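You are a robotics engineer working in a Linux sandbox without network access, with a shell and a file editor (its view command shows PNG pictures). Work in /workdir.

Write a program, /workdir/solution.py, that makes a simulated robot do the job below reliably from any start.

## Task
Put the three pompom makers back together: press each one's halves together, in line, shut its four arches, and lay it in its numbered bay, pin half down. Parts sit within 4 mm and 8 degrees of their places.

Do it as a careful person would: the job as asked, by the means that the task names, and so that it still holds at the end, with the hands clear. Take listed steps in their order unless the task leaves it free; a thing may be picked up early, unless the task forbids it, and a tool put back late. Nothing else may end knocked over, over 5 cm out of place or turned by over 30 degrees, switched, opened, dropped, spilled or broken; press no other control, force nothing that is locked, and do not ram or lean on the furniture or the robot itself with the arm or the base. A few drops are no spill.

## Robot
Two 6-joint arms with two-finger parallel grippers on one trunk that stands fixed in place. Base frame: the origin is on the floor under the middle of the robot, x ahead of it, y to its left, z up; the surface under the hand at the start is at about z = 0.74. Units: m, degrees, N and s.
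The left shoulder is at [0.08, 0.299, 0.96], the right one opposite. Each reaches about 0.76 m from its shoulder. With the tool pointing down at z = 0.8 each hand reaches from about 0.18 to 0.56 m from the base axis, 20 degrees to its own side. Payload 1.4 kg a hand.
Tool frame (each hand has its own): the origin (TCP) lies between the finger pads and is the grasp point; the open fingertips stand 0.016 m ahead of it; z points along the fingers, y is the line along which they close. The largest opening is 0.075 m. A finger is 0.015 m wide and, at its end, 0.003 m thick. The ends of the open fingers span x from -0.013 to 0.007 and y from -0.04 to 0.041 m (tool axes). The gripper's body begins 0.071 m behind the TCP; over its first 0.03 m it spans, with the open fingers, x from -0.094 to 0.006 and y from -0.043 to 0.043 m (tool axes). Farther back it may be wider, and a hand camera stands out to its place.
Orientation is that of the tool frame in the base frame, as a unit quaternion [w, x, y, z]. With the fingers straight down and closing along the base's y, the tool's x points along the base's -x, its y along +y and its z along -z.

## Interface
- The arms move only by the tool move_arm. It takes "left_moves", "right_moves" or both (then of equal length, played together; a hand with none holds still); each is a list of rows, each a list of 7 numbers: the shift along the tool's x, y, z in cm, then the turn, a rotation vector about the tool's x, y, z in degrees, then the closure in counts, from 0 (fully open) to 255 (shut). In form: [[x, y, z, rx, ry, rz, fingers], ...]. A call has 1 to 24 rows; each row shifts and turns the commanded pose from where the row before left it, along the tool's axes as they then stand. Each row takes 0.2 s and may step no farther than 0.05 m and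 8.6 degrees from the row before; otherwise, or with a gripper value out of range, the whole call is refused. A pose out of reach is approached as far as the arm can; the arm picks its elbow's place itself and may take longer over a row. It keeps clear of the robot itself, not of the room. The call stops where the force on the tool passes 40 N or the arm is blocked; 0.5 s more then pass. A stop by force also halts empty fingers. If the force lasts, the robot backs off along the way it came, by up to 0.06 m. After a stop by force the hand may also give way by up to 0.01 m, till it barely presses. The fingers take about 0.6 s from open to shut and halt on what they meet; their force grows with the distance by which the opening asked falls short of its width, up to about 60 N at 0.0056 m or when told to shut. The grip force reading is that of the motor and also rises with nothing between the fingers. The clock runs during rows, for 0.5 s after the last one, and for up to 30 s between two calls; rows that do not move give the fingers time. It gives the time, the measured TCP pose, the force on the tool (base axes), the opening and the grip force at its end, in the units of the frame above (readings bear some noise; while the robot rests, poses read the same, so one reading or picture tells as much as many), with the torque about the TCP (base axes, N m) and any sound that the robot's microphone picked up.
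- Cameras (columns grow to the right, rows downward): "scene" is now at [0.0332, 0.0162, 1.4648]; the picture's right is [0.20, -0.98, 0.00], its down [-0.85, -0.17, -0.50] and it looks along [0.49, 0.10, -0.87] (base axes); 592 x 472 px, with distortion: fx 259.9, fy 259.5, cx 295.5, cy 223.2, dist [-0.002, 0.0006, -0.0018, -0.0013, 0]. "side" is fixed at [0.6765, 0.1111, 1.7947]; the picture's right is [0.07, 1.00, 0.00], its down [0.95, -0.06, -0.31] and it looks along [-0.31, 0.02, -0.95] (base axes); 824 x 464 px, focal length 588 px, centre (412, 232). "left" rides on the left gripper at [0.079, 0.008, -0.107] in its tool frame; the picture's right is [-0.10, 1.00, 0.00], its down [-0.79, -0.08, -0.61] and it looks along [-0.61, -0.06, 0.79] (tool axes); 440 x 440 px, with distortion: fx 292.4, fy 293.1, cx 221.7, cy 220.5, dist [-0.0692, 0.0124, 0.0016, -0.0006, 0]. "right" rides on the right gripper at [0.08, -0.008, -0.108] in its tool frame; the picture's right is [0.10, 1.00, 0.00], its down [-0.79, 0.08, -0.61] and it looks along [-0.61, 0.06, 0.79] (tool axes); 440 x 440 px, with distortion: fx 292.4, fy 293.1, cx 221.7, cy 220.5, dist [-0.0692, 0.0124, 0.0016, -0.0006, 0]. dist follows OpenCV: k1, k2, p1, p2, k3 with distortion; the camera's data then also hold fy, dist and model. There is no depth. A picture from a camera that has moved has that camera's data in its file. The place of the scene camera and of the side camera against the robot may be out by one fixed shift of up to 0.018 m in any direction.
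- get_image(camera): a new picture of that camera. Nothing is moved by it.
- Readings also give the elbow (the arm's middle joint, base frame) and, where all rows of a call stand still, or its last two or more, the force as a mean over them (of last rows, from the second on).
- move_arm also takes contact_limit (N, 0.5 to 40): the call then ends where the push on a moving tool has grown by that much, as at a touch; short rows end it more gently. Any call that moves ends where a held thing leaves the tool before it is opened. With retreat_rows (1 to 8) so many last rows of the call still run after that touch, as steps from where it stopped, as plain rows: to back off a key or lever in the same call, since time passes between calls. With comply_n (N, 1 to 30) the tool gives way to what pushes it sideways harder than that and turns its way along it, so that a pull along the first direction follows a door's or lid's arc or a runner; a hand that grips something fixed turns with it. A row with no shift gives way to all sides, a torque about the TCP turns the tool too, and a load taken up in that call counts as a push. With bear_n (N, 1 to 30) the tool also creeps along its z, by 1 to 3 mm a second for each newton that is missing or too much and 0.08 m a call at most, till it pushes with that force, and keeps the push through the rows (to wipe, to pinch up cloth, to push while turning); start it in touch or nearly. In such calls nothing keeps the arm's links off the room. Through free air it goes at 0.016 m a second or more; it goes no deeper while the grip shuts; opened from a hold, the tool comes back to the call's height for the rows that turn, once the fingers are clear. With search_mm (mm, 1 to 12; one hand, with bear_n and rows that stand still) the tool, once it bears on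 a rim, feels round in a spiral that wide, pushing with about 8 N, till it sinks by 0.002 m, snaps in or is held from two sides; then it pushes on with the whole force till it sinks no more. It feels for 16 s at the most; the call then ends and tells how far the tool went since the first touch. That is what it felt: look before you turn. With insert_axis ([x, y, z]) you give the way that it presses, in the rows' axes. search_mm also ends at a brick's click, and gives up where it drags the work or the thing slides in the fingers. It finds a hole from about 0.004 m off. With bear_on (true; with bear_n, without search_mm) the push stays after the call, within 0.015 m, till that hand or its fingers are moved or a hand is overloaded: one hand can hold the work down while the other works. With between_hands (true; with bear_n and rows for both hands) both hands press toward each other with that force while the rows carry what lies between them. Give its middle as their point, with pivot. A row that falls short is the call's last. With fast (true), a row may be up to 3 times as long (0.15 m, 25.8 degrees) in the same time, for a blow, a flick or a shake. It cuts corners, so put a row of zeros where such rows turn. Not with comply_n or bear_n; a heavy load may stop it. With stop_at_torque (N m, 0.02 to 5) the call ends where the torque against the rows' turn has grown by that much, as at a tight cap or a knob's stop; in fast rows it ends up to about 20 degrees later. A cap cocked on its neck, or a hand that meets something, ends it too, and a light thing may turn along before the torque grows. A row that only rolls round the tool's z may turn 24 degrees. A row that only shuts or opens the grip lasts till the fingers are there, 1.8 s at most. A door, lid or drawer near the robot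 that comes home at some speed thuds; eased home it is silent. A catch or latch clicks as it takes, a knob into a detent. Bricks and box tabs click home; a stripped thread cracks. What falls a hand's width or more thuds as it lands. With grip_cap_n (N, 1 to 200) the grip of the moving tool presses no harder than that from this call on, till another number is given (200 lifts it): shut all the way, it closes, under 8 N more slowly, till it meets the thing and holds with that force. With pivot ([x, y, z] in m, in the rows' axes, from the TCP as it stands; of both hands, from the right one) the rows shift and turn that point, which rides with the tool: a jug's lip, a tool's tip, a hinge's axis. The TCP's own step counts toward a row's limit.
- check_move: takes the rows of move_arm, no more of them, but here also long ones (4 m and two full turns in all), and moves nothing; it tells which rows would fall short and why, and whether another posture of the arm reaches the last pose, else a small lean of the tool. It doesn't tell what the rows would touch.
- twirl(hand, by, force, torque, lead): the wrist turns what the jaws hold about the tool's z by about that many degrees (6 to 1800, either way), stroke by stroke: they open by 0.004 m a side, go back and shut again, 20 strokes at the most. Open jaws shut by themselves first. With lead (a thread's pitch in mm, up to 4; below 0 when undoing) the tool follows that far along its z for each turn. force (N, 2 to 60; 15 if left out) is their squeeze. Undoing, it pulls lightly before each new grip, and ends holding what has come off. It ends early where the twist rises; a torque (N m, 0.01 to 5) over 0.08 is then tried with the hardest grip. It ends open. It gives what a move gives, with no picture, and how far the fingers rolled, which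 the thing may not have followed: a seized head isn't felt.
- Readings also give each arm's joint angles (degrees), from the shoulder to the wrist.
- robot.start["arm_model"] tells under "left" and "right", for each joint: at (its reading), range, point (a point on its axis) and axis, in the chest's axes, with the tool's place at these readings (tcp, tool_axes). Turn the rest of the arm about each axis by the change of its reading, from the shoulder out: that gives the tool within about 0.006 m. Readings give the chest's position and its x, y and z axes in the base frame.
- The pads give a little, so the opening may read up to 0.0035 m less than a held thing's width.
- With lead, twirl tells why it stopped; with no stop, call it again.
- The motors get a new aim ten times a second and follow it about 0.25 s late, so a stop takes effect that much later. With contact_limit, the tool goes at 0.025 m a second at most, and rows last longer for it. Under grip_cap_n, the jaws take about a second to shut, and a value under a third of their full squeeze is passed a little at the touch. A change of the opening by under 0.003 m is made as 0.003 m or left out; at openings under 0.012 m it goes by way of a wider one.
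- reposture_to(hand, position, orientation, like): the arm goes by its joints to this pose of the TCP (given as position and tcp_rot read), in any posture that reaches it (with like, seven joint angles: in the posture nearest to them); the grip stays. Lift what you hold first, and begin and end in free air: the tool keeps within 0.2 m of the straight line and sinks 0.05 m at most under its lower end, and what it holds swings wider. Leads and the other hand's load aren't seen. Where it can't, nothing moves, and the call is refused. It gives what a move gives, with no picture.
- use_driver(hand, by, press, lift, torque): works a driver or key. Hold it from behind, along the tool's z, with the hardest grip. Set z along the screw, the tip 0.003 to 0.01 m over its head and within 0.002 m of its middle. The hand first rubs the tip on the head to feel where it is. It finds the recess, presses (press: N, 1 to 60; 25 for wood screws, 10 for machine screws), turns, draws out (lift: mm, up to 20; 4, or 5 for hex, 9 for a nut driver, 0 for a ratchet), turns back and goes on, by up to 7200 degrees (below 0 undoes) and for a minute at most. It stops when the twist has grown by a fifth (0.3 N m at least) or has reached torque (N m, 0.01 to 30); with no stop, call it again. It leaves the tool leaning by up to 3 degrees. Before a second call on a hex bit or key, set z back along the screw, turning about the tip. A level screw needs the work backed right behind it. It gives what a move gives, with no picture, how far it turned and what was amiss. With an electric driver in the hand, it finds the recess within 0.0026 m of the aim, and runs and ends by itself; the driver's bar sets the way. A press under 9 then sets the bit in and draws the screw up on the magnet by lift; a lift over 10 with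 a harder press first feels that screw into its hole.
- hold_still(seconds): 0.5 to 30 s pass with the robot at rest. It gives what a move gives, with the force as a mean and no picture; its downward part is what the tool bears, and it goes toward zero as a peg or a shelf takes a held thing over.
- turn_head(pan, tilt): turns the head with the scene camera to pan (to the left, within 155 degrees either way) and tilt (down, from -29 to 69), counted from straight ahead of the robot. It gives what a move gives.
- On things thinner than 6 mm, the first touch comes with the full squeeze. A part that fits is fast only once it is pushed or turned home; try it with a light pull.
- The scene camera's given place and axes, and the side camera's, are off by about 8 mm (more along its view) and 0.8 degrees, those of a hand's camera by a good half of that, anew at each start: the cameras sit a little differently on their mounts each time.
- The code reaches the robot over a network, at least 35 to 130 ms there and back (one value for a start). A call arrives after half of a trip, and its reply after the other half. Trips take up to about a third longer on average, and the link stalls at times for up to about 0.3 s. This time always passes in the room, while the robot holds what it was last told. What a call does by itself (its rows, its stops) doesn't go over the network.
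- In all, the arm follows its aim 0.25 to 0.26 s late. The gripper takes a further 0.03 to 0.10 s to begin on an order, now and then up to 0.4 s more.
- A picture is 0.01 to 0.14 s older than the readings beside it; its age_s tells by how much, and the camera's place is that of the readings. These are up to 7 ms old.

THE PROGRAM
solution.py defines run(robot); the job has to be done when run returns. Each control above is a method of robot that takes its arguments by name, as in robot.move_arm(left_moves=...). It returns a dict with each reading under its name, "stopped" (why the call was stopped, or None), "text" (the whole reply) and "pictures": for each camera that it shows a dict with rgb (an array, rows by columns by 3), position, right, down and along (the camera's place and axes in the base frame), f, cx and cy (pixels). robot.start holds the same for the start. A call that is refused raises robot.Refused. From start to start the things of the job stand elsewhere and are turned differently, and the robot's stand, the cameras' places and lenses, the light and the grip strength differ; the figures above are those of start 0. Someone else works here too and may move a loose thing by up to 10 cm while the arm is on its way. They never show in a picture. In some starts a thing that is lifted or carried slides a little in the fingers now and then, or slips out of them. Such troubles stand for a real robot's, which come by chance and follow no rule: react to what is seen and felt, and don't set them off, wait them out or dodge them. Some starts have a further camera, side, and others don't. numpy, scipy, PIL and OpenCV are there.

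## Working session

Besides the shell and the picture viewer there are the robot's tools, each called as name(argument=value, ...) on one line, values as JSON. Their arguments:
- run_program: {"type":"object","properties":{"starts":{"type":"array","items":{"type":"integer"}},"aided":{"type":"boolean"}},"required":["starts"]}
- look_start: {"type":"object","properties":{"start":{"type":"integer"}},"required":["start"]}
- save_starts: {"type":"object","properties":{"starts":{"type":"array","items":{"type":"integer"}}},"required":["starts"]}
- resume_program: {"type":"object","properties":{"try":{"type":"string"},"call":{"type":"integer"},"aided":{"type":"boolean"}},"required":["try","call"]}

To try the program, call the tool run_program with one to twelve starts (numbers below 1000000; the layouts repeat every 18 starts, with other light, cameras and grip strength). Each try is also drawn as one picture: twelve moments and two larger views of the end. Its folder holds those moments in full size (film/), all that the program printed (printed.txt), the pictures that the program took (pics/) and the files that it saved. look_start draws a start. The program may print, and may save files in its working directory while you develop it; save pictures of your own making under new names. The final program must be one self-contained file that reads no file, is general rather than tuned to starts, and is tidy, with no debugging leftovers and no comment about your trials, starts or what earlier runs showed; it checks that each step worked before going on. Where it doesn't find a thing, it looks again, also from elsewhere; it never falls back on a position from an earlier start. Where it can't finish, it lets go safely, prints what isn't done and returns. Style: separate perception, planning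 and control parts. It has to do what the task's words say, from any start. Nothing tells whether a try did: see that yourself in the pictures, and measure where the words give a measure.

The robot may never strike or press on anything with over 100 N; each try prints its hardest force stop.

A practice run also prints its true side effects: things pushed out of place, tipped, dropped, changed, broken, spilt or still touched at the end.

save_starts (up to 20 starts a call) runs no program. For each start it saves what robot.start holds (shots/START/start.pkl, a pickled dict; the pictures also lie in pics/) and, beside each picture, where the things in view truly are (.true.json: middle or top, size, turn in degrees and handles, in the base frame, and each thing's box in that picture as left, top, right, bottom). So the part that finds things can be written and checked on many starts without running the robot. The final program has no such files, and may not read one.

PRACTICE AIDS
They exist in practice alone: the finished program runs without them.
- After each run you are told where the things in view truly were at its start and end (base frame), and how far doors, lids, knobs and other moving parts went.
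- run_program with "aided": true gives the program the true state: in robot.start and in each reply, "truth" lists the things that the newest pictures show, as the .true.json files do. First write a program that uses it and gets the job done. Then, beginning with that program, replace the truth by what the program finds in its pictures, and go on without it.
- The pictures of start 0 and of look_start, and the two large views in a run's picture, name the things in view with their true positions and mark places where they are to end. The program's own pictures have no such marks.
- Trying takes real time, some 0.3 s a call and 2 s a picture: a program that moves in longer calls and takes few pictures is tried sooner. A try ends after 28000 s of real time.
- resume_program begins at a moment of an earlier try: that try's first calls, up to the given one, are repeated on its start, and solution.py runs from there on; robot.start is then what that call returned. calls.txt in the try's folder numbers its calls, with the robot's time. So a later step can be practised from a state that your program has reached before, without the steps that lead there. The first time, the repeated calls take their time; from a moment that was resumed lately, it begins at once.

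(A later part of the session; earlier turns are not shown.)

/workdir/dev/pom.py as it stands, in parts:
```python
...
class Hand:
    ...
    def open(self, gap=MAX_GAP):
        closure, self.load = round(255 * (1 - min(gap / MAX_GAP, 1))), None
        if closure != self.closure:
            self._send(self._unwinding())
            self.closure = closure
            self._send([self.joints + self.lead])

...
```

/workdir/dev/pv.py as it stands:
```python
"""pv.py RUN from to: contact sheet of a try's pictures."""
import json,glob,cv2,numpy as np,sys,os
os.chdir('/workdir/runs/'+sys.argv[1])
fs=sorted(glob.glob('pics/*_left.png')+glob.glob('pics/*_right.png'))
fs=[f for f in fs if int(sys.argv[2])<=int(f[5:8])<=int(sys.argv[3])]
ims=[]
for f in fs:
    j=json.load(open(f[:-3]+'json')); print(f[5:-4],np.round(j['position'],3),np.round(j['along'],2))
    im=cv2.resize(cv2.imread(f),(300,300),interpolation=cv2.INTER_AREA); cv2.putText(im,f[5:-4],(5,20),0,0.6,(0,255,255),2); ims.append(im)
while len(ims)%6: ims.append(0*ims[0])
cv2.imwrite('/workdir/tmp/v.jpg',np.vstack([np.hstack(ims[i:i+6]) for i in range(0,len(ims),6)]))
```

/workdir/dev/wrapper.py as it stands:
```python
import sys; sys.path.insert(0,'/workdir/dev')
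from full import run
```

run_program(starts=[1100,1101,1102,1103,1104,1105])

```text
start 1100: the program ran to its end; ended at 1023 s after 537 calls; force stops 0; side effects: none; picture: runs/053_start1100/film.png
truly, at the start (base frame, m): pin half middle [0.37, 0.116, 0.762], turned 16.0 degrees; pin half middle [0.409, 0.299, 0.762], turned 18.0 degrees; pin half middle [0.39, 0.206, 0.762], turned 174.0 degrees; socket half middle [0.38, -0.526, 0.755], turned 125.0 degrees; socket half middle [0.302, -0.108, 0.757], turned -121.0 degrees; socket half middle [0.339, -0.368, 0.757], turned 8.0 degrees; blue first lower arch middle [0.314, 0.213, 0.761], turned to 168.0 degrees (shut 0.0, open 180.0); blue second upper arch middle [0.264, -0.382, 0.754], turned to 169.0 degrees (shut 0.0, open 180.0); teal second lower arch middle [0.347, 0.277, 0.76], turned to 169.0 degrees (shut 0.0, open 180.0); white first upper arch middle [0.349, -0.481, 0.756], turned to 166.0 degrees (shut 0.0, open 180.0); white second lower arch middle [0.317, 0.101, 0.76], turned to 168.0 degrees (shut 0.0, open 180.0); white first lower arch middle [0.422, 0.133, 0.76], turned to 172.0 degrees (shut 0.0, open 180.0); blue second lower arch middle [0.466, 0.201, 0.761], turned to 170.0 degrees (shut 0.0, open 180.0); blue first upper arch middle [0.413, -0.354, 0.754], turned to 170.0 degrees (shut 0.0, open 180.0); teal first lower arch middle [0.47, 0.321, 0.76], turned to 170.0 degrees (shut 0.0, open 180.0); white second upper arch middle [0.412, -0.57, 0.748], turned to 171.0 degrees (shut 0.0, open 180.0)
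truly, at the end (base frame, m): pin half middle [0.489, -0.008, 0.77], turned 0.0 degrees; pin half middle [0.487, -0.073, 0.77], turned 0.0 degrees; pin half middle [0.488, -0.146, 0.77], turned 1.0 degrees; socket half middle [0.489, -0.008, 0.782], turned 180.0 degrees; socket half middle [0.487, -0.073, 0.782], turned -180.0 degrees; socket half middle [0.488, -0.146, 0.782], turned -179.0 degrees; pompom kit box middle [0.294, -0.859, 0.758], turned 3.0 degrees
truly, parts that move: blue first lower arch turns from 0 (shut) to 180 (open) degrees: 168 at the start, -0 to 168 on the way, 0 at the end; blue second upper arch turns from 0 (shut) to 180 (open) degrees: 169 at the start, -0 to 169.9 on the way, 0 at the end; teal second lower arch turns from 0 (shut) to 180 (open) degrees: 169 at the start, -0 to 169 on the way, 0 at the end; white first upper arch turns from 0 (shut) to 180 (open) degrees: 166 at the start, -0 to 173.2 on the way, 0 at the end; white second lower arch turns from 0 (shut) to 180 (open) degrees: 168 at the start, -0 to 168.1 on the way, 0 at the end; white first lower arch turns from 0 (shut) to 180 (open) degrees: 172 at the start, -0 to 172 on the way, 0 at the end; blue second lower arch turns from 0 (shut) to 180 (open) degrees: 170 at the start, -0 to 180 on the way, 0 at the end; blue first upper arch turns from 0 (shut) to 180 (open) degrees: 170 at the start, -0 to 170 on the way, 0 at the end
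Looking again, because the 58 mm socket half is not where it was.
The 38 mm maker lies shut in its bay.
The 48 mm maker lies shut in its bay.
The 58 mm maker lies shut in its bay.

start 1101: the program ran to its end; ended at 925 s after 505 calls; force stops 0; side effects: none; picture: runs/053_start1101/film.png
truly, at the start (base frame, m): pin half middle [0.436, 0.08, 0.762], turned 83.0 degrees; pin half middle [0.601, 0.445, 0.762], turned -135.0 degrees; pin half middle [0.48, 0.328, 0.762], turned -38.0 degrees; socket half middle [0.544, -0.364, 0.757], turned -174.0 degrees; socket half middle [0.452, -0.087, 0.757], turned 157.0 degrees; socket half middle [0.508, -0.257, 0.757], turned 149.0 degrees; teal first upper arch middle [0.392, -0.062, 0.754], turned to 168.0 degrees (shut 0.0, open 180.0); white second lower arch middle [0.43, 0.025, 0.76], turned to 168.0 degrees (shut 0.0, open 180.0); blue first upper arch middle [0.442, -0.22, 0.754], turned to 170.0 degrees (shut 0.0, open 180.0); teal second upper arch middle [0.513, -0.111, 0.754], turned to 170.0 degrees (shut 0.0, open 180.0); white first lower arch middle [0.441, 0.135, 0.76], turned to 172.0 degrees (shut 0.0, open 180.0); blue second lower arch middle [0.418, 0.372, 0.761], turned to 170.0 degrees (shut 0.0, open 180.0); blue first lower arch middle [0.541, 0.283, 0.761], turned to 168.0 degrees (shut 0.0, open 180.0); work board middle [0.536, 0.07, 0.744], turned -90.0 degrees; teal first lower arch middle [0.556, 0.398, 0.76], turned to 170.0 degrees (shut 0.0, open 180.0); white first upper arch middle [0.489, -0.369, 0.754], turned to 166.0 degrees (shut 0.0, open 180.0)
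truly, at the end (base frame, m): pin half middle [0.641, 0.141, 0.77], turned -180.0 degrees; pin half middle [0.641, 0.078, 0.77], turned 179.0 degrees; pin half middle [0.641, 0.004, 0.77], turned 0.0 degrees; socket half middle [0.641, 0.141, 0.782], turned 0.0 degrees; socket half middle [0.641, 0.078, 0.782], turned 179.0 degrees; socket half middle [0.641, 0.004, 0.782], turned 180.0 degrees; pompom kit box middle [0.444, -0.709, 0.758], turned 3.0 degrees
truly, parts that move: teal first upper arch turns from 0 (shut) to 180 (open) degrees: 168 at the start, -0 to 168 on the way, 0 at the end; white second lower arch turns from 0 (shut) to 180 (open) degrees: 168 at the start, -0 to 168 on the way, 0 at the end; blue first upper arch turns from 0 (shut) to 180 (open) degrees: 170 at the start, -0 to 170.1 on the way, 0 at the end; teal second upper arch turns from 0 (shut) to 180 (open) degrees: 170 at the start, -0 to 170 on the way, 0 at the end; white first lower arch turns from 0 (shut) to 180 (open) degrees: 172 at the start, -0 to 172 on the way, 0 at the end; blue second lower arch turns from 0 (shut) to 180 (open) degrees: 170 at the start, -0 to 170 on the way, 0 at the end; blue first lower arch turns from 0 (shut) to 180 (open) degrees: 168 at the start, -0 to 168 on the way, 0 at the end; teal first lower arch turns from 0 (shut) to 180 (open) degrees: 170 at the start, -0 to 170.1 on the way, 0 at the end
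The 38 mm maker lies shut in its bay.
The 48 mm maker lies shut in its bay.
The 58 mm maker lies shut in its bay.

start 1102: the program ran to its end; ended at 939 s after 493 calls; force stops 0; side effects: none; picture: runs/053_start1102/film.png
truly, at the start (base frame, m): pin half middle [0.334, 0.143, 0.762], turned -43.0 degrees; pin half middle [0.415, 0.343, 0.762], turned 136.0 degrees; pin half middle [0.351, 0.241, 0.762], turned 126.0 degrees; socket half middle [0.39, -0.426, 0.757], turned 7.0 degrees; socket half middle [0.333, -0.047, 0.757], turned 69.0 degrees; socket half middle [0.427, -0.31, 0.757], turned -158.0 degrees; white second upper arch middle [0.336, -0.434, 0.754], turned to 171.0 degrees (shut 0.0, open 180.0); white second lower arch middle [0.294, 0.18, 0.76], turned to 168.0 degrees (shut 0.0, open 180.0); blue first upper arch middle [0.358, -0.342, 0.754], turned to 170.0 degrees (shut 0.0, open 180.0); white first upper arch middle [0.445, -0.421, 0.754], turned to 166.0 degrees (shut 0.0, open 180.0); blue first lower arch middle [0.305, 0.301, 0.761], turned to 168.0 degrees (shut 0.0, open 180.0); blue second lower arch middle [0.398, 0.182, 0.761], turned to 170.0 degrees (shut 0.0, open 180.0); white first lower arch middle [0.376, 0.107, 0.76], turned to 172.0 degrees (shut 0.0, open 180.0); teal first upper arch middle [0.356, 0.014, 0.754], turned to 168.0 degrees (shut 0.0, open 180.0); teal second lower arch middle [0.463, 0.298, 0.76], turned to 169.0 degrees (shut 0.0, open 180.0); teal first lower arch middle [0.367, 0.387, 0.76], turned to 170.0 degrees (shut 0.0, open 180.0)
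truly, at the end (base frame, m): pin half middle [0.537, -0.01, 0.77], turned 0.0 degrees; pin half middle [0.539, -0.071, 0.77], turned 0.0 degrees; pin half middle [0.538, -0.146, 0.77], turned 0.0 degrees; socket half middle [0.537, -0.01, 0.782], turned 1.0 degrees; socket half middle [0.539, -0.071, 0.782], turned -180.0 degrees; socket half middle [0.538, -0.146, 0.782], turned 180.0 degrees; pompom kit box middle [0.344, -0.859, 0.758], turned 3.0 degrees
truly, parts that move: white second upper arch turns from 0 (shut) to 180 (open) degrees: 171 at the start, 0 to 171 on the way, 0 at the end; white second lower arch turns from 0 (shut) to 180 (open) degrees: 168 at the start, -0 to 168 on the way, 0 at the end; blue first upper arch turns from 0 (shut) to 180 (open) degrees: 170 at the start, -0 to 170 on the way, -0 at the end; white first upper arch turns from 0 (shut) to 180 (open) degrees: 166 at the start, -0 to 166 on the way, 0 at the end; blue first lower arch turns from 0 (shut) to 180 (open) degrees: 168 at the start, -0 to 168 on the way, 0 at the end; blue second lower arch turns from 0 (shut) to 180 (open) degrees: 170 at the start, -0 to 170 on the way, 0 at the end; white first lower arch turns from 0 (shut) to 180 (open) degrees: 172 at the start, -0 to 172 on the way, 0 at the end; teal first upper arch turns from 0 (shut) to 180 (open) degrees: 168 at the start, -0 to 168 on the way, 0 at the end
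The 38 mm maker lies shut in its bay.
The 48 mm maker lies shut in its bay.
The 58 mm maker lies shut in its bay.

start 1103: the program ran to its end; ended at 1329 s after 681 calls; force stops 0; side effects: none; picture: runs/053_start1103/film.png
truly, at the start (base frame, m): pin half middle [0.283, 0.133, 0.762], turned 125.0 degrees; pin half middle [0.38, 0.453, 0.762], turned 154.0 degrees; pin half middle [0.416, 0.329, 0.762], turned -16.0 degrees; socket half middle [0.444, -0.372, 0.757], turned 157.0 degrees; socket half middle [0.405, -0.15, 0.757], turned -10.0 degrees; socket half middle [0.34, -0.259, 0.757], turned 177.0 degrees; white first upper arch middle [0.394, -0.35, 0.754], turned to 166.0 degrees (shut 0.0, open 180.0); blue second lower arch middle [0.342, 0.347, 0.761], turned to 170.0 degrees (shut 0.0, open 180.0); white first lower arch middle [0.25, 0.177, 0.76], turned to 172.0 degrees (shut 0.0, open 180.0); blue first upper arch middle [0.264, -0.258, 0.754], turned to 170.0 degrees (shut 0.0, open 180.0); blue second upper arch middle [0.416, -0.261, 0.754], turned to 169.0 degrees (shut 0.0, open 180.0); white second lower arch middle [0.315, 0.088, 0.76], turned to 168.0 degrees (shut 0.0, open 180.0); white second upper arch middle [0.495, -0.392, 0.754], turned to 171.0 degrees (shut 0.0, open 180.0); blue first lower arch middle [0.489, 0.31, 0.761], turned to 168.0 degrees (shut 0.0, open 180.0); teal second lower arch middle [0.439, 0.426, 0.76], turned to 169.0 degrees (shut 0.0, open 180.0); teal first lower arch middle [0.32, 0.48, 0.76], turned to 170.0 degrees (shut 0.0, open 180.0)
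truly, at the end (base frame, m): pin half middle [0.488, 0.092, 0.77], turned -180.0 degrees; pin half middle [0.487, 0.029, 0.77], turned 179.0 degrees; pin half middle [0.49, -0.045, 0.77], turned 0.0 degrees; socket half middle [0.488, 0.092, 0.782], turned -179.0 degrees; socket half middle [0.487, 0.029, 0.782], turned 179.0 degrees; socket half middle [0.49, -0.045, 0.782], turned -180.0 degrees; pompom kit box middle [0.294, -0.759, 0.758], turned 3.0 degrees
truly, parts that move: white first upper arch turns from 0 (shut) to 180 (open) degrees: 166 at the start, 0 to 167.3 on the way, 0 at the end; blue second lower arch turns from 0 (shut) to 180 (open) degrees: 170 at the start, -0 to 170 on the way, 0 at the end; white first lower arch turns from 0 (shut) to 180 (open) degrees: 172 at the start, -0 to 172 on the way, 0 at the end; blue first upper arch turns from 0 (shut) to 180 (open) degrees: 170 at the start, -0 to 171.5 on the way, 0 at the end; blue second upper arch turns from 0 (shut) to 180 (open) degrees: 169 at the start, -0 to 169.1 on the way, 0 at the end; white second lower arch turns from 0 (shut) to 180 (open) degrees: 168 at the start, 0 to 168 on the way, 0 at the end; white second upper arch turns from 0 (shut) to 180 (open) degrees: 171 at the start, -0 to 171 on the way, 0 at the end; blue first lower arch turns from 0 (shut) to 180 (open) degrees: 168 at the start, -0 to 168 on the way, 0 at the end
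Looking again, because the 48 mm maker is out of one hand's reach.
Looking again, because the 48 mm maker is not in the fingers as it should be.
The 38 mm maker lies shut in its bay.
The 48 mm maker lies shut in its bay.
The 58 mm maker lies shut in its bay.

start 1104: the program ran to its end; ended at 1344 s after 644 calls; force stops 0; side effects: none; picture: runs/053_start1104/film.png
truly, at the start (base frame, m): pin half middle [0.388, 0.07, 0.762], turned -18.0 degrees; pin half middle [0.361, 0.354, 0.762], turned -88.0 degrees; pin half middle [0.502, 0.24, 0.762], turned 97.0 degrees; socket half middle [0.348, -0.473, 0.757], turned -79.0 degrees; socket half middle [0.475, -0.245, 0.757], turned -14.0 degrees; socket half middle [0.505, -0.338, 0.757], turned -7.0 degrees; white second upper arch middle [0.336, -0.419, 0.754], turned to 171.0 degrees (shut 0.0, open 180.0); white first upper arch middle [0.358, -0.527, 0.754], turned to 166.0 degrees (shut 0.0, open 180.0); white second lower arch middle [0.336, 0.087, 0.76], turned to 168.0 degrees (shut 0.0, open 180.0); white first lower arch middle [0.441, 0.055, 0.76], turned to 172.0 degrees (shut 0.0, open 180.0); blue second upper arch middle [0.429, -0.332, 0.754], turned to 169.0 degrees (shut 0.0, open 180.0); teal first lower arch middle [0.365, 0.289, 0.76], turned to 170.0 degrees (shut 0.0, open 180.0); work board middle [0.436, -0.08, 0.744], turned -90.0 degrees; teal second upper arch middle [0.411, -0.231, 0.754], turned to 170.0 degrees (shut 0.0, open 180.0); blue second lower arch middle [0.514, 0.165, 0.761], turned to 170.0 degrees (shut 0.0, open 180.0); maker holder middle [0.53, -0.083, 0.759], turned -90.0 degrees
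truly, at the end (base frame, m): pin half middle [0.539, -0.01, 0.77], turned 1.0 degrees; pin half middle [0.538, -0.071, 0.77], turned 0.0 degrees; pin half middle [0.541, -0.146, 0.77], turned 179.0 degrees; socket half middle [0.539, -0.01, 0.782], turned 1.0 degrees; socket half middle [0.538, -0.071, 0.782], turned -180.0 degrees; socket half middle [0.541, -0.146, 0.782], turned -1.0 degrees
truly, parts that move: white second upper arch turns from 0 (shut) to 180 (open) degrees: 171 at the start, -0 to 171 on the way, 0 at the end; white first upper arch turns from 0 (shut) to 180 (open) degrees: 166 at the start, -0 to 166 on the way, 0 at the end; white second lower arch turns from 0 (shut) to 180 (open) degrees: 168 at the start, -0 to 168 on the way, 0 at the end; white first lower arch turns from 0 (shut) to 180 (open) degrees: 172 at the start, 0 to 172.1 on the way, 0 at the end; blue second upper arch turns from 0 (shut) to 180 (open) degrees: 169 at the start, -0 to 169.4 on the way, 0 at the end; teal first lower arch turns from 0 (shut) to 180 (open) degrees: 170 at the start, -0 to 170 on the way, 0 at the end; teal second upper arch turns from 0 (shut) to 180 (open) degrees: 170 at the start, -0 to 170 on the way, 0 at the end; blue second lower arch turns from 0 (shut) to 180 (open) degrees: 170 at the start, -0 to 170 on the way, 0 at the end
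Looking again, because not all parts were found.
Looking again, because not all parts were found.
Looking again, because the 38 mm socket half is not where it was.
Looking again, because the 38 mm socket half is not where it was.
The 38 mm maker lies shut in its bay.
The 48 mm maker lies shut in its bay.
The 58 mm maker lies shut in its bay.

start 1105: the program ran to its end; ended at 964 s after 480 calls; force stops 0; side effects: none; picture: runs/053_start1105/film.png
truly, at the start (base frame, m): pin half middle [0.373, 0.158, 0.762], turned -124.0 degrees; pin half middle [0.326, 0.312, 0.762], turned 102.0 degrees; pin half middle [0.499, 0.294, 0.762], turned -106.0 degrees; socket half middle [0.435, -0.478, 0.757], turned -99.0 degrees; socket half middle [0.363, -0.261, 0.757], turned 29.0 degrees; socket half middle [0.421, -0.338, 0.757], turned 4.0 degrees; white second lower arch middle [0.404, 0.204, 0.76], turned to 168.0 degrees (shut 0.0, open 180.0); teal second lower arch middle [0.341, 0.248, 0.76], turned to 169.0 degrees (shut 0.0, open 180.0); white first lower arch middle [0.344, 0.111, 0.76], turned to 172.0 degrees (shut 0.0, open 180.0); blue first lower arch middle [0.48, 0.221, 0.761], turned to 168.0 degrees (shut 0.0, open 180.0); work board middle [0.436, -0.08, 0.744], turned -90.0 degrees; teal first upper arch middle [0.42, -0.228, 0.754], turned to 168.0 degrees (shut 0.0, open 180.0); teal first lower arch middle [0.31, 0.375, 0.76], turned to 170.0 degrees (shut 0.0, open 180.0); maker holder middle [0.53, -0.083, 0.759], turned -90.0 degrees; teal second upper arch middle [0.307, -0.295, 0.754], turned to 170.0 degrees (shut 0.0, open 180.0); blue second lower arch middle [0.517, 0.368, 0.761], turned to 170.0 degrees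 (shut 0.0, open 180.0)
truly, at the end (base frame, m): pin half middle [0.541, -0.006, 0.77], turned 178.0 degrees; pin half middle [0.538, -0.073, 0.77], turned -1.0 degrees; pin half middle [0.539, -0.146, 0.77], turned 180.0 degrees; socket half middle [0.541, -0.006, 0.782], turned 180.0 degrees; socket half middle [0.538, -0.073, 0.782], turned -1.0 degrees; socket half middle [0.539, -0.146, 0.782], turned 179.0 degrees
truly, parts that move: white second lower arch turns from 0 (shut) to 180 (open) degrees: 168 at the start, -0 to 168 on the way, 0 at the end; teal second lower arch turns from 0 (shut) to 180 (open) degrees: 169 at the start, -0 to 169 on the way, 0 at the end; white first lower arch turns from 0 (shut) to 180 (open) degrees: 172 at the start, -0 to 172 on the way, 0 at the end; blue first lower arch turns from 0 (shut) to 180 (open) degrees: 168 at the start, -0 to 168.2 on the way, 0 at the end; teal first upper arch turns from 0 (shut) to 180 (open) degrees: 168 at the start, -0 to 168.6 on the way, 0 at the end; teal first lower arch turns from 0 (shut) to 180 (open) degrees: 170 at the start, -0 to 170 on the way, 0 at the end; teal second upper arch turns from 0 (shut) to 180 (open) degrees: 170 at the start, -0 to 170.1 on the way, 0 at the end; blue second lower arch turns from 0 (shut) to 180 (open) degrees: 170 at the start, -0 to 170 on the way, 0 at the end
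The 38 mm maker lies shut in its bay.
The 48 mm maker lies shut in its bay.
The 58 mm maker lies shut in its bay.
```

```bash
cd /workdir; python dev/pv.py 053_start1104 0 175 | cut -c1-60 | awk '{printf "%s ", $1}'; cp tmp/v.jpg tmp/v1104.jpg; python -c "
from PIL import Image
im=Image.open('tmp/v1104.jpg'); print(im.size)"
```

```text
000_left 000_right 002_left 004_right 010_left 013_left 015_left 018_left 022_right 025_right 027_right 030_right 037_left 040_left 042_left 045_left 049_right 051_right 054_right 056_right 063_left 065_left 068_left 070_left 072_right 075_right 077_right 079_right 083_left 085_left 096_left 098_left 106_left 108_left 113_left 115_left 118_left 120_left 122_right 124_right 127_right 129_right 134_left 136_left 143_left 145_left 152_left 154_left 156_left 163_left 165_left 173_left (1800, 2700)
```

View /workdir/tmp/v1104.jpg

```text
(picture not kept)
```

```bash
cd /workdir; cp dev/wrapper.py solution.py; cat src/3_find.py
```

```text
# =============================================================================================
# Perception: finding things by their colour and outline
# =============================================================================================

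CELL = 2 * MM
YAW_STEP = 5 * DEG
SEARCHED_BEYOND = np.array([0.015, 0.125])      # the board's long edges and its ends
ARCH_COLOUR = {38: "white", 48: "teal", 58: "blue"}


def colours_in(view):
    """How far each pixel has each colour; off the board, on the bright table, white tells nothing."""
    green, blue, light = np.moveaxis(view.traits, 2, 0)
    colours = {"blue": ramp(blue, 0.35, 0.7), "wood": ramp(blue, -0.05, -0.14)}
    colours["teal"] = ramp(green, 0.4, 0.75) * (1 - colours["blue"])
    dull = 1 - colours["blue"] - colours["teal"]
    paleness = green + blue + 0.2 * light.clip(0)
    plain, table = ramp(paleness, 0.1, 0.3) * dull * view.board, dull * (1 - view.board)
    return colours | {"white": plain * ramp(light, -0.05, 0.3), "brown": ramp(paleness, 0.12, 0.05) * view.board,
                      "grey": plain * ramp(light, 0.3, 0.05) + table * ramp(light, 0.5, 0.2), "plain": plain, "table": table}


def rectangle(x, y, half_x, half_y):
    return np.array([[[x - half_x, y - half_y], [x + half_x, y - half_y], [x + half_x, y + half_y], [x - half_x, y + half_y]]])


def stencil(outlines, yaw, reach):
    """The area of these flat polygons, turned by yaw, on a grid of cells around their origin."""
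    cells = int(reach / CELL)
    mask = np.zeros((2 * cells + 1, 2 * cells + 1), np.uint8)
    for outline in (outlines @ rotation((0, 0, yaw))[:2, :2].T / CELL + cells)[..., ::-1]:
        cv2.fillConvexPoly(mask, np.int32(outline * 16), 1, shift=4)
    return mask


def contrast_kernel(mask):
    """Mean inside the mask's edge less the mean in a band around it."""
    away, within = (cv2.distanceTransform(area, cv2.DIST_L2, 3) for area in (1 - mask, mask))
    inside, band = (within > 0) & (within < 12), (away > 1.5) & (away < 6)
    return np.float32(inside / inside.sum() - band / band.sum())


def response(evidence, kernel):
    return cv2.filter2D(evidence, -1, kernel, borderType=cv2.BORDER_CONSTANT)


def peaks(score, count):
    score = score.copy()
    for _ in range(count):
        cell = np.unravel_index(np.argmax(score), score.shape)
        yield float(score[cell]), cell
        cv2.circle(score, (int(cell[1]), int(cell[0])), int(0.025 / CELL), -9, -1)


@lru_cache(None)
def part_kernels(size):
    """Kernels for the hub at each yaw and for an arch, about its hinge, at each direction."""
    mesh = part_mesh(size, "pin")
    upward = np.cross(mesh.faces[:, 1] - mesh.faces[:, 0], mesh.faces[:, 2] - mesh.faces[:, 0])[:, 2] > 1e-10
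    hub, arch = mesh.faces[upward & (mesh.link == 0), :, :2], mesh.faces[upward & (mesh.link == 1), :, :2] - mesh.hinges[0, :2]
    reach = hinge_reach(size)
    return ([contrast_kernel(stencil(hub, yaw, reach + 0.02)) for yaw in np.arange(0, np.pi, YAW_STEP)],
            [contrast_kernel(stencil(arch, yaw, 2 * reach + 0.025)) for yaw in np.arange(0, 2 * np.pi, YAW_STEP)])


def grid(low, high, height):
    xs, ys = (np.arange(a, b, CELL) for a, b in zip(low, high))
    return np.stack(np.meshgrid(xs, ys, [height], indexing="ij"), -1)[:, :, 0]


def laid_flat(view, layers, points):
    """Layers of the view at a grid of points, and how sharply each point is seen (0 for not at all)."""
    pixels, depth = view.project(points)
    pixels = np.float32(pixels.clip(-9, 9999))
    softening = max(0.3, 0.4 * CELL * view.focal[0] / max(np.median(depth), 0.3))
    seen = np.uint8(cv2.remap(view.usable * view.clear_of_fingers, pixels, None, cv2.INTER_NEAREST) * (depth > 0.02))
    sharpness = ramp(cv2.distanceTransform(seen, cv2.DIST_L2, 3), 1, 20) * np.maximum(depth, 0.02) ** -3.0
    return [cv2.remap(blur(layer, softening), pixels, None, cv2.INTER_LINEAR) for layer in layers], np.float32(sharpness)


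def find_board(view):
    """Score and pose of the brown work board."""
    points = grid((0.1, -0.85), (0.9, 0.85), BOARD_TOP)
    (redness,), sharpness = laid_flat(view, [redness_of(view.traits)], points)
    brown = ramp(redness, *np.percentile(redness[sharpness > 0], (30, 90))) * (sharpness > 0)
    found = []
    for yaw in np.arange(-10, 11, 2) * DEG:
        (score, cell), = peaks(response(brown, contrast_kernel(stencil(rectangle(0, 0, *BOARD_HALF), yaw, 0.49))), 1)
        found.append((score, level(*points[cell], yaw)))
    return max(found, key=lambda entry: entry[0])


class TopView:
    """Views laid flat at some height and merged, as evidence for each colour; known faces are left out."""

    def __init__(self, views, board, height, known=np.zeros((0, 3, 3))):
        self.points = grid(board[:2, 3] - BOARD_HALF - 0.14, board[:2, 3] + BOARD_HALF + 0.14, BOARD_TOP + height)
        self.board, self.known, self.off_limits = board, known, ~on_board(board, self.points, -SEARCHED_BEYOND)
        names, total, self.sharpness = ("white", "teal", "blue", "grey", "wood"), 0, {}
        for view in views:
            colours, unknown = colours_in(view), 1 - view.silhouette(known, 3)
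            layers, self.sharpness[view] = laid_flat(view, [colours[name] * unknown for name in names], self.points)
            total = total + np.array(layers) * self.sharpness[view] ** 4
        self.colours = dict(zip(names, total / (sum(sharpness ** 4 for sharpness in self.sharpness.values()) + 1e-6)))
        # Along the board's long edges the table would pass for white arches; past its ends they show only by their shade.
        inner, within_ends = (on_board(board, self.points, np.array([margin, 0])) for margin in (0.02, -np.inf))
        self.colours["white"] = self.colours["white"] * inner + self.colours["grey"] * ~within_ends * 0.6

    def rule_out_behind(self, holder):
        local = apply(inverse(holder), self.points)
        self.off_limits |= (local[..., 0] > HOLDER_HALF[0] - 0.02) & (np.abs(local[..., 1]) < HOLDER_HALF[1] + 0.01)

    def resting_height(self, kind, x, y):
        """Beside the board a part lies lower, with one end or both on the table."""
        return BOARD_TOP + REST[kind] - 5 * MM * (not on_board(self.board, (x, y, BOARD_TOP)))

    def cells(self, points):
        cells = np.rint((points[..., :2] - self.points[0, 0, :2]) / CELL).astype(int)
        return tuple(cells.clip(0, np.subtract(self.points.shape[:2], 1)).T)

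    def best_views(self, body):
        cells = self.cells(body.faces()[::20, 0])
        merit = {view: np.mean(sharpness[cells] ** 0.2) for view, sharpness in self.sharpness.items()}
        return sorted((view for view in merit if merit[view] >= 0.7 * max(merit.values())), key=merit.get, reverse=True)

    def find_parts(self, size, count, openings=(WIDE_OPEN,)):
        """The best places for a half or a maker: (score, x, y, yaw, arch angles)."""
        hubs, arches = part_kernels(size)
        margin = int(hinge_reach(size) / CELL) + 2
        arches = [np.pad(response(self.colours[ARCH_COLOUR[size]], kernel), margin) for kernel in arches]
        rows, columns = self.points.shape[:2]

        def swings(index, end, cells=np.s_[:, :]):
            row, column = np.rint(polar(hinge_reach(size) / CELL, index * YAW_STEP + end * np.pi)).astype(int) + margin
            directions = np.rint(index + (np.array(openings) + end * np.pi) / YAW_STEP).astype(int) % len(arches)
            return np.array([arches[d][row:row + rows, column:column + columns][cells] for d in directions])

        scores = []
        for index, kernel in enumerate(hubs):
            hub, arms = response(self.colours["grey"], kernel), swings(index, 0).max(0) + swings(index, 1).max(0)
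            scores.append((hub + arms + np.minimum(hub, arms)) / 4)
        found = []
        for score, cell in peaks(np.max(scores, 0) - self.off_limits, count):
            index = int(np.argmax([layer[cell] for layer in scores]))
            liking = np.equal(openings, max(openings)) * (0.05 if on_board(self.board, self.points[cell]) else 1)
            angles = [openings[np.argmax(swings(index, end, cell) + liking)] for end in (0, 1)]
            found.append((score, *self.points[cell][:2], index * YAW_STEP, angles))
        return found

    def find_holder(self):
        """The likeliest pose of the holder, by its wood and its three labels."""
        shapes = [("wood", rectangle(0, 0, *HOLDER_HALF), 1 / 2)]
        shapes += [(ARCH_COLOUR[size], rectangle(-0.0565, BAY_PLACE[size][1], 0.009, 0.018), 1 / 6) for size in SIZES]
        found = []
        for yaw in np.arange(-60 * DEG, 61 * DEG, YAW_STEP):
            (score, cell), = peaks(sum(weight * response(self.colours[colour], contrast_kernel(stencil(outline, yaw, 0.145)))
                                       for colour, outline, weight in shapes) - self.off_limits, 1)
            found.append((score, level(*self.points[cell][:2], BOARD_TOP, yaw)))
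        return max(found, key=lambda entry: entry[0])[1]


# =============================================================================================
# Perception: telling what a thing is
# =============================================================================================

ANY_OPENING = tuple(np.arange(0, 171, 10) * DEG)


@dataclass
class Sighting:
    name: tuple
    view: View
    fit: Fit


class ColourEvidence:
    """Where a view shows the colour of one size's arches, and where what they lie on; other things' faces are left out."""

    def __init__(self, view, size, others):
        colours, colour = colours_in(view), ARCH_COLOUR[size]
        self.view, self.weight = view, view.usable * view.clear_of_fingers * (1 - view.silhouette(others, 3))
        self.white = colour == "white"
        self.alike = colours["plain"] + colours["table"] if self.white else colours[colour]
        self.grey = colours["plain"] + colours["table"] - ramp(view.traits[..., 2], 0.25, 0.5)
        self.vote = ((self.alike - colours["brown"] - colours["table"]) * self.weight).ravel()

    def bears_out(self, fit):
        """Whether the hub is grey and the arches have their colour; the closer the fit, the less grey will do."""
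        faces, arches = fit.body.faces(), fit.body.mesh.link > 0
        hub, arms = (self.view.silhouette(faces[chosen]) * self.weight for chosen in (~arches, arches))
        # The pale table along the board's edge can pass for white arches that are shut, but it has no dark hub.
        doubtful = self.white and fit.body.angles.min() < 90 * DEG and not self.view.board[hub + arms > 0].all()
        dark = np.average(self.view.traits[..., 2] < -0.04, weights=hub * (1 - arms) + 1e-9) > 0.25 and (hub > arms).any()
        return (np.average(self.grey, weights=hub + 1e-6) > np.interp(fit.agreement, (0.78, 0.95), (0.35, 0.1))
                and np.average(self.alike, weights=arms * (1 - hub) + 1e-6) > 0.2 and (dark or not doubtful))

    def hides_wood(self, fit):
        """Whether what should stand out of the holder is any less red than the holder."""
        faces = fit.body.faces()
        shown = self.view.silhouette(faces[faces[..., 2].min(1) > BOARD_TOP + HOLDER_TOP + 2 * MM]) * self.weight
        return shown.any() and np.average(redness_of(self.view.traits), weights=shown) < 0.03

    def likeliest_angles(self, body):
        """The angles at which the arches best cover their colour, found for one end after the other."""
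        def area(faces, chosen):
            return self.view.silhouette(faces[chosen]).ravel() > 0

        angles, swung = body.angles.copy(), [Body(body.mesh, body.pose, 0 * body.angles + angle).faces() for angle in ANY_OPENING]
        liking = np.r_[0.15, 0.03, np.zeros(len(swung) - 2), 0.04]      # for as it is, shut and wide open
        for end in (0, 1):
            faces, links = Body(body.mesh, body.pose, angles).faces(), np.arange(end, len(angles), 2) + 1
            areas = np.array([[area(option, body.mesh.link == link) for option in (faces, *swung)] for link in links])
            shown = np.flatnonzero(areas.any((0, 1)) & ~area(faces, ~np.isin(body.mesh.link, links)))
            (lower, upper), vote = np.float32(areas[..., shown])[[0, -1]], self.vote[shown]
            score = ((lower @ vote)[:, None] + upper @ vote - (lower * vote) @ upper.T) / (lower.sum(1).max() + 1)
            score += liking[:, None] + liking + np.eye(len(liking)) * (9 if len(links) == 1 else 0.03)
            for link, choice in zip(links, np.unravel_index(np.argmax(score), score.shape)):
                angles[link - 1] = (body.angles[link - 1], *ANY_OPENING)[choice]
        return angles

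    def corrected(self, fit):
        """The fit, made anew if an arch stands quite elsewhere."""
        angles = self.likeliest_angles(fit.body) if fit.agreement > 0.5 else fit.body.angles
        if np.abs(angles - fit.body.angles).max() < 12 * DEG:
            return fit
        guess = Body(fit.body.mesh, fit.body.pose, angles)
        anew, = best_fits(self.view, [guess], [freedom(guess, 6 * MM, 6 * MM, 0.04, swing=0.1)], (NEAR_BY_COLOUR, NEAR_BY_SHADE))
        return anew if anew.agreement > fit.agreement - 0.02 else fit


def convincing(fit, name, tracked=False):
    """Whether a fit can be trusted; less will do for a thing that was only just measured."""
    return fit.agreement > (0.4 if name == HOLDER else 0.5 if tracked else 0.62)


def sight(top, name, guess, holder=None, **limits):
    """A sighting of the named thing close to a guess, on the board or in a holder, or None; in doubt, a second view is asked."""
    sightings = []
    for view in top.best_views(guess)[:2]:
        try:
            schedules = [NEAR_BY_SHADE, NEAR_BY_COLOUR] + [WIDE_BY_COLOUR] * (name == HOLDER)
            fit, = best_fits(view, [guess], [freedom(guess, **limits)], schedules, [holder] if holder else [], 0.86)
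            evidence = name != HOLDER and ColourEvidence(view, name[0], top.known)
            fit = evidence.corrected(fit) if evidence and not holder else fit
        except Setback:
            continue
        risen = abs(fit.body.change_from(guess)[2])
        astray = risen > 1.2 * limits["rise"] + 2 * MM or top.off_limits[top.cells(fit.body.pose[:3, 3])]
        shows = not evidence or (evidence.hides_wood if holder else evidence.bears_out)(fit)
        if convincing(fit, name) and shows and not astray:
            sightings.append(Sighting(name, view, fit))
        if sightings and fit.agreement > 0.8 or fit.agreement < 0.5:
            break
    return best_of(sightings)


def best_of(sightings):
    return max(filter(None, sightings), key=lambda sighting: sighting.fit.agreement, default=None)


def recognise_parts(top, size, kinds, openings, taken):
    """At each likely place that is not taken, the kind of part that fits best."""
    taken = list(taken)
    for score, x, y, yaw, angles in top.find_parts(size, 12, openings):
        guesses = {kind: Body(part_mesh(size, kind), level(x, y, top.resting_height(kind, x, y), yaw),
                              angles * (1 + (kind == "maker"))) for kind in kinds}
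        if score > 0.14 and not any(covers(body, (x, y), 12 * MM) for body in taken):
            sighting = best_of(sight(top, (size, kind), guess, slide=0.01, rise=0.008, tilt=0.05, swing=0.08)
                               for kind, guess in guesses.items())
            if sighting and sighting.fit.agreement > 0.9:
                taken.append(sighting.fit.body)
            yield sighting
```

run_program(starts=[1104,1103], aided=true)

```text
start 1104: the program ran to its end; ended at 1075 s after 525 calls; force stops 0; side effects: none; picture: runs/054_start1104/film.png
truly, at the start (base frame, m): pin half middle [0.388, 0.07, 0.762], turned -18.0 degrees; pin half middle [0.361, 0.354, 0.762], turned -88.0 degrees; pin half middle [0.502, 0.24, 0.762], turned 97.0 degrees; socket half middle [0.348, -0.473, 0.757], turned -79.0 degrees; socket half middle [0.475, -0.245, 0.757], turned -14.0 degrees; socket half middle [0.505, -0.338, 0.757], turned -7.0 degrees; white second upper arch middle [0.336, -0.419, 0.754], turned to 171.0 degrees (shut 0.0, open 180.0); white first upper arch middle [0.358, -0.527, 0.754], turned to 166.0 degrees (shut 0.0, open 180.0); white second lower arch middle [0.336, 0.087, 0.76], turned to 168.0 degrees (shut 0.0, open 180.0); white first lower arch middle [0.441, 0.055, 0.76], turned to 172.0 degrees (shut 0.0, open 180.0); blue second upper arch middle [0.429, -0.332, 0.754], turned to 169.0 degrees (shut 0.0, open 180.0); teal first lower arch middle [0.365, 0.289, 0.76], turned to 170.0 degrees (shut 0.0, open 180.0); work board middle [0.436, -0.08, 0.744], turned -90.0 degrees; teal second upper arch middle [0.411, -0.231, 0.754], turned to 170.0 degrees (shut 0.0, open 180.0); blue second lower arch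 middle [0.514, 0.165, 0.761], turned to 170.0 degrees (shut 0.0, open 180.0); maker holder middle [0.53, -0.083, 0.759], turned -90.0 degrees
truly, at the end (base frame, m): pin half middle [0.539, -0.007, 0.77], turned -1.0 degrees; pin half middle [0.54, -0.072, 0.77], turned -1.0 degrees; pin half middle [0.539, -0.147, 0.77], turned 179.0 degrees; socket half middle [0.539, -0.007, 0.782], turned 0.0 degrees; socket half middle [0.54, -0.072, 0.782], turned -1.0 degrees; socket half middle [0.539, -0.147, 0.782], turned 0.0 degrees
truly, parts that move: white second upper arch turns from 0 (shut) to 180 (open) degrees: 171 at the start, 0 to 171 on the way, 0 at the end; white first upper arch turns from 0 (shut) to 180 (open) degrees: 166 at the start, -0 to 166 on the way, 0 at the end; white second lower arch turns from 0 (shut) to 180 (open) degrees: 168 at the start, -0 to 168 on the way, 0 at the end; white first lower arch turns from 0 (shut) to 180 (open) degrees: 172 at the start, -0 to 172 on the way, 0 at the end; blue second upper arch turns from 0 (shut) to 180 (open) degrees: 169 at the start, -0 to 169.1 on the way, 0 at the end; teal first lower arch turns from 0 (shut) to 180 (open) degrees: 170 at the start, -0 to 170.1 on the way, 0 at the end; teal second upper arch turns from 0 (shut) to 180 (open) degrees: 170 at the start, -0 to 170.8 on the way, 0 at the end; blue second lower arch turns from 0 (shut) to 180 (open) degrees: 170 at the start, -0 to 170 on the way, 0 at the end
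#23 Looking again, because not all parts were found.
#66 Looking again, because the 38 mm socket half is not where it was.
#525 The 38 mm maker lies shut in its bay.
#525 The 48 mm maker lies shut in its bay.
#525 The 58 mm maker lies shut in its bay.
cpu 252 s, 525 calls, 1054 s real, clock 1075, rss 372 MB

start 1103: the program ran to its end; ended at 1624 s after 811 calls; force stops 0; side effects: none; picture: runs/054_start1103/film.png
truly, at the start (base frame, m): pin half middle [0.283, 0.133, 0.762], turned 125.0 degrees; pin half middle [0.38, 0.453, 0.762], turned 154.0 degrees; pin half middle [0.416, 0.329, 0.762], turned -16.0 degrees; socket half middle [0.444, -0.372, 0.757], turned 157.0 degrees; socket half middle [0.405, -0.15, 0.757], turned -10.0 degrees; socket half middle [0.34, -0.259, 0.757], turned 177.0 degrees; white first upper arch middle [0.394, -0.35, 0.754], turned to 166.0 degrees (shut 0.0, open 180.0); blue second lower arch middle [0.342, 0.347, 0.761], turned to 170.0 degrees (shut 0.0, open 180.0); white first lower arch middle [0.25, 0.177, 0.76], turned to 172.0 degrees (shut 0.0, open 180.0); blue first upper arch middle [0.264, -0.258, 0.754], turned to 170.0 degrees (shut 0.0, open 180.0); blue second upper arch middle [0.416, -0.261, 0.754], turned to 169.0 degrees (shut 0.0, open 180.0); white second lower arch middle [0.315, 0.088, 0.76], turned to 168.0 degrees (shut 0.0, open 180.0); white second upper arch middle [0.495, -0.392, 0.754], turned to 171.0 degrees (shut 0.0, open 180.0); blue first lower arch middle [0.489, 0.31, 0.761], turned to 168.0 degrees (shut 0.0, open 180.0); teal second lower arch middle [0.439, 0.426, 0.76], turned to 169.0 degrees (shut 0.0, open 180.0); teal first lower arch middle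 [0.32, 0.48, 0.76], turned to 170.0 degrees (shut 0.0, open 180.0)
truly, at the end (base frame, m): pin half middle [0.489, 0.092, 0.77], turned -180.0 degrees; pin half middle [0.491, 0.027, 0.77], turned -180.0 degrees; pin half middle [0.488, -0.046, 0.77], turned 1.0 degrees; socket half middle [0.489, 0.092, 0.782], turned -180.0 degrees; socket half middle [0.491, 0.027, 0.782], turned -179.0 degrees; socket half middle [0.488, -0.046, 0.782], turned -179.0 degrees; pompom kit box middle [0.294, -0.759, 0.758], turned 3.0 degrees
truly, parts that move: white first upper arch turns from 0 (shut) to 180 (open) degrees: 166 at the start, 0 to 166.9 on the way, 0 at the end; blue second lower arch turns from 0 (shut) to 180 (open) degrees: 170 at the start, -0 to 170 on the way, -0 at the end; white first lower arch turns from 0 (shut) to 180 (open) degrees: 172 at the start, -0 to 172 on the way, 0 at the end; blue first upper arch turns from 0 (shut) to 180 (open) degrees: 170 at the start, -0 to 171.3 on the way, 0 at the end; blue second upper arch turns from 0 (shut) to 180 (open) degrees: 169 at the start, -0 to 169 on the way, 0 at the end; white second lower arch turns from 0 (shut) to 180 (open) degrees: 168 at the start, -0 to 168 on the way, 0 at the end; white second upper arch turns from 0 (shut) to 180 (open) degrees: 171 at the start, -0 to 171 on the way, 0 at the end; blue first lower arch turns from 0 (shut) to 180 (open) degrees: 168 at the start, -0 to 168.1 on the way, 0 at the end
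#151 Looking again, because the 38 mm maker is not where it was.
#314 Looking again, because the 48 mm socket half is not where it was.
#411 Looking again, because the 48 mm maker is out of one hand's reach.
#620 Looking again, because the 48 mm maker is not in the fingers as it should be.
#664 Looking again, because a place is out of reach.
#811 The 38 mm maker lies shut in its bay.
#811 The 48 mm maker lies shut in its bay.
#811 The 58 mm maker lies shut in its bay.
cpu 266 s, 811 calls, 1486 s real, clock 1624, rss 359 MB
```

```bash
cd /workdir; cp tmp/sol_053.py solution.py; grep -E "!!!" runs/054_start110[34]/log.txt | cut -c1-200; grep -A7 SURVEY runs/054_start1104/log.txt | head -32 | cut -c1-260
```

```text
runs/054_start1103/log.txt:#151 t=293 !!! Looking again, because the 38 mm maker is not where it was.
runs/054_start1103/log.txt:#314 t=610 !!! Looking again, because the 48 mm socket half is not where it was.
runs/054_start1103/log.txt:#411 t=826 !!! Looking again, because the 48 mm maker is out of one hand's reach.
runs/054_start1103/log.txt:#620 t=1225 !!! Looking again, because the 48 mm maker is not in the fingers as it should be.
runs/054_start1103/log.txt:#664 t=1315 !!! Looking again, because a place is out of reach.
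runs/054_start1103/log.txt:#811 t=1624 !!! The 38 mm maker lies shut in its bay.
runs/054_start1103/log.txt:#811 t=1624 !!! The 48 mm maker lies shut in its bay.
runs/054_start1103/log.txt:#811 t=1624 !!! The 58 mm maker lies shut in its bay.
runs/054_start1104/log.txt:#23 t=46 !!! Looking again, because not all parts were found.
runs/054_start1104/log.txt:#66 t=180 !!! Looking again, because the 38 mm socket half is not where it was.
runs/054_start1104/log.txt:#525 t=1075 !!! The 38 mm maker lies shut in its bay.
runs/054_start1104/log.txt:#525 t=1075 !!! The 48 mm maker lies shut in its bay.
runs/054_start1104/log.txt:#525 t=1075 !!! The 58 mm maker lies shut in its bay.
#23 t=46 SURVEY (28.4s) 93 fits [0.84, 0.84, 0.92, 0.94, 0.86, 0.91, 0.79, 0.8, 0.82, 0.82, 0.78, 0.78, 0.83, 0.84, 0.88, 0.96, 0.89, 0.0, 0.08, 0.09, 0.11, 0.0, 0.0, 0.05, 0.12, 0.17, 0.09, 0.11, 0.14, 0.03, 0.0, 0.1, 0.13, 0.2, 0.17, 0.03, 0.0, 0.02, 0.11, 0
#23 t=46     H (537.3,-89.4,-0.2 yaw -1.3 tilt 0.2) [] lm4 chi 0.5/0.4 err [ 7.34 -6.39 -0.22] -1 tt0
#23 t=46     p58 (509.9,237.4,16.3 yaw 96.0 tilt 0.7) [168. 170.] lm1 chi 1.2/0.0 err [ 7.86 -2.58  0.3 ] -1 tt0
#23 t=46     s58 (510.7,-341.2,0.8 yaw 172.2 tilt 0.9) [169. 170.] lm1 chi 1.0/0.0 err [ 5.74 -3.22  0.78] -1 tt0
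#23 t=46     p48 (373.0,353.9,16.4 yaw 90.8 tilt 1.0) [169. 170.] lm1 chi 1.3/0.0 err [12.04 -0.08  0.4 ] -1 tt0
#23 t=46     s48 (482.3,-253.6,-3.7 yaw 165.8 tilt 1.3) [170. 167.] lm1 chi 1.5/0.0 err [ 7.28 -8.6  -3.66] -0 tt0
#23 t=46     p38 (400.2,65.8,12.3 yaw 160.6 tilt 0.4) [167. 172.] lm1 chi 1.5/0.0 err [12.18 -4.2  -3.68] -1 tt0
#23 t=46 !!! Looking again, because not all parts were found.
--
#43 t=116 SURVEY (25.2s) 89 fits [0.93, 0.92, 0.91, 0.9, 0.96, 0.96, 0.88, 0.01, 0.08, 0.08, 0.12, 0.31, 0.3, 0.5, 0.49, 0.15, 0.11, 0.12, 0.15, 0.02, 0.03, 0.14, 0.13, 0.47, 0.42, 0.69, 0.7, 0.06, 0.08, 0.05, 0.17, 0.34, 0.22, 0.2, 0.22, 0.0, 0.0, 0.85, 0.85,
#43 t=116     H (537.2,-86.6,0.4 yaw -0.9 tilt 0.1) [] lm8 chi 0.3/0.7 err [ 7.23 -3.57  0.4 ] -1 tt0
#43 t=116     p58 (509.0,238.3,17.0 yaw 96.5 tilt 0.5) [168. 170.] lm2 chi 0.9/0.1 err [ 6.95 -1.72  1.02] -0 tt0
#43 t=116     s58 (510.9,-338.9,1.3 yaw 172.6 tilt 1.2) [169. 170.] lm2 chi 1.1/0.3 err [ 5.92 -0.89  1.29] -0 tt0
#43 t=116     p48 (370.5,354.0,16.5 yaw 91.6 tilt 0.8) [168. 170.] lm2 chi 1.0/0.1 err [ 9.5  -0.02  0.52] -0 tt0
#43 t=116     s48 (482.1,-248.4,-1.9 yaw 165.5 tilt 0.2) [170. 168.] lm2 chi 0.8/0.2 err [ 7.06 -3.42 -1.95] -0 tt0
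#43 t=116     p38 (399.9,67.9,11.0 yaw 161.6 tilt 0.7) [167. 171.] lm2 chi 2.0/0.3 err [11.91 -2.09 -5.03] -0 tt0
#43 t=116     s38 (426.9,515.6,-0.1 yaw 1.1 tilt 6.8) [176. 160.] -- err [ 78.89 988.56  -0.11] 80 tt0
--
#84 t=222 SURVEY (9.6s) 44 fits [0.94, 0.93, 0.92, 0.88, 0.95, 0.09, 0.0, 0.95, 0.77, 0.76, 0.84, 0.84, 0.11, 0.11, 0.25, 0.23, 0.03, 0.01, 0.18, 0.2, 0.0, 0.07, 0.09, 0.07, 0.0, 0.09, 0.13, 0.17, 0.06, 0.11, 0.01, 0.1, 0.13, 0.13, 0.29, 0.29, 0.82, 0.82, 0.81
#84 t=222     H (536.3,-87.1,0.5 yaw -0.8 tilt 0.3) [] lm12 chi 0.9/1.0 err [ 6.27 -4.06  0.49] -1 tt0
#84 t=222     p58 (508.1,239.2,17.0 yaw 96.2 tilt 0.4) [168. 170.] lm3 chi 0.7/0.3 err [ 6.07 -0.84  0.95] -1 tt0
#84 t=222     s58 (512.5,-337.2,-0.0 yaw 172.4 tilt 1.3) [170. 171.] lm3 chi 1.1/0.5 err [ 7.52  0.76 -0.02] -1 tt0
#84 t=222     p48 (368.4,354.6,17.3 yaw 91.5 tilt 0.8) [168. 170.] lm3 chi 1.1/0.2 err [7.41 0.55 1.32] -1 tt0
#84 t=222     s48 (484.4,-250.0,-3.9 yaw 166.3 tilt 0.9) [170. 167.] lm3 chi 1.4/0.4 err [ 9.36 -5.05 -3.89] 0 tt0
#84 t=222     s38 (358.1,-470.5,-1.5 yaw -79.7 tilt 0.2) [167. 171.] lm1 chi 0.5/0.0 err [10.05  2.49 -1.51] -1 tt0
#84 t=222     p38 (369.3,29.8,14.8 yaw 110.3 tilt 0.4) [168. 172.] lm2 chi 0.8/0.3 err [ 8.01 -1.16 -1.16] -1 tt0
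--
#222 t=489 SURVEY (1.7s) 5 fits [0.94, 0.92, 0.9, 0.9, 0.86]
#222 t=489     H (537.6,-83.6,0.9 yaw 0.0 tilt 0.3) [] lm18 chi 0.8/0.4 err [ 7.62 -0.59  0.88] 0 tt0
#222 t=489     p58 (508.7,240.3,16.4 yaw 96.8 tilt 0.9) [168. 170.] lm4 chi 1.0/0.1 err [6.69 0.31 0.39] -0 tt0
#222 t=489     s58 (511.7,-339.1,1.5 yaw 172.9 tilt 1.6) [169. 171.] lm4 chi 1.4/0.2 err [ 6.65 -1.09  1.55] -0 tt0
#222 t=489     p48 (368.5,354.9,16.5 yaw 92.0 tilt 0.9) [168. 170.] lm4 chi 1.0/0.1 err [7.52 0.89 0.47] 0 tt0
```

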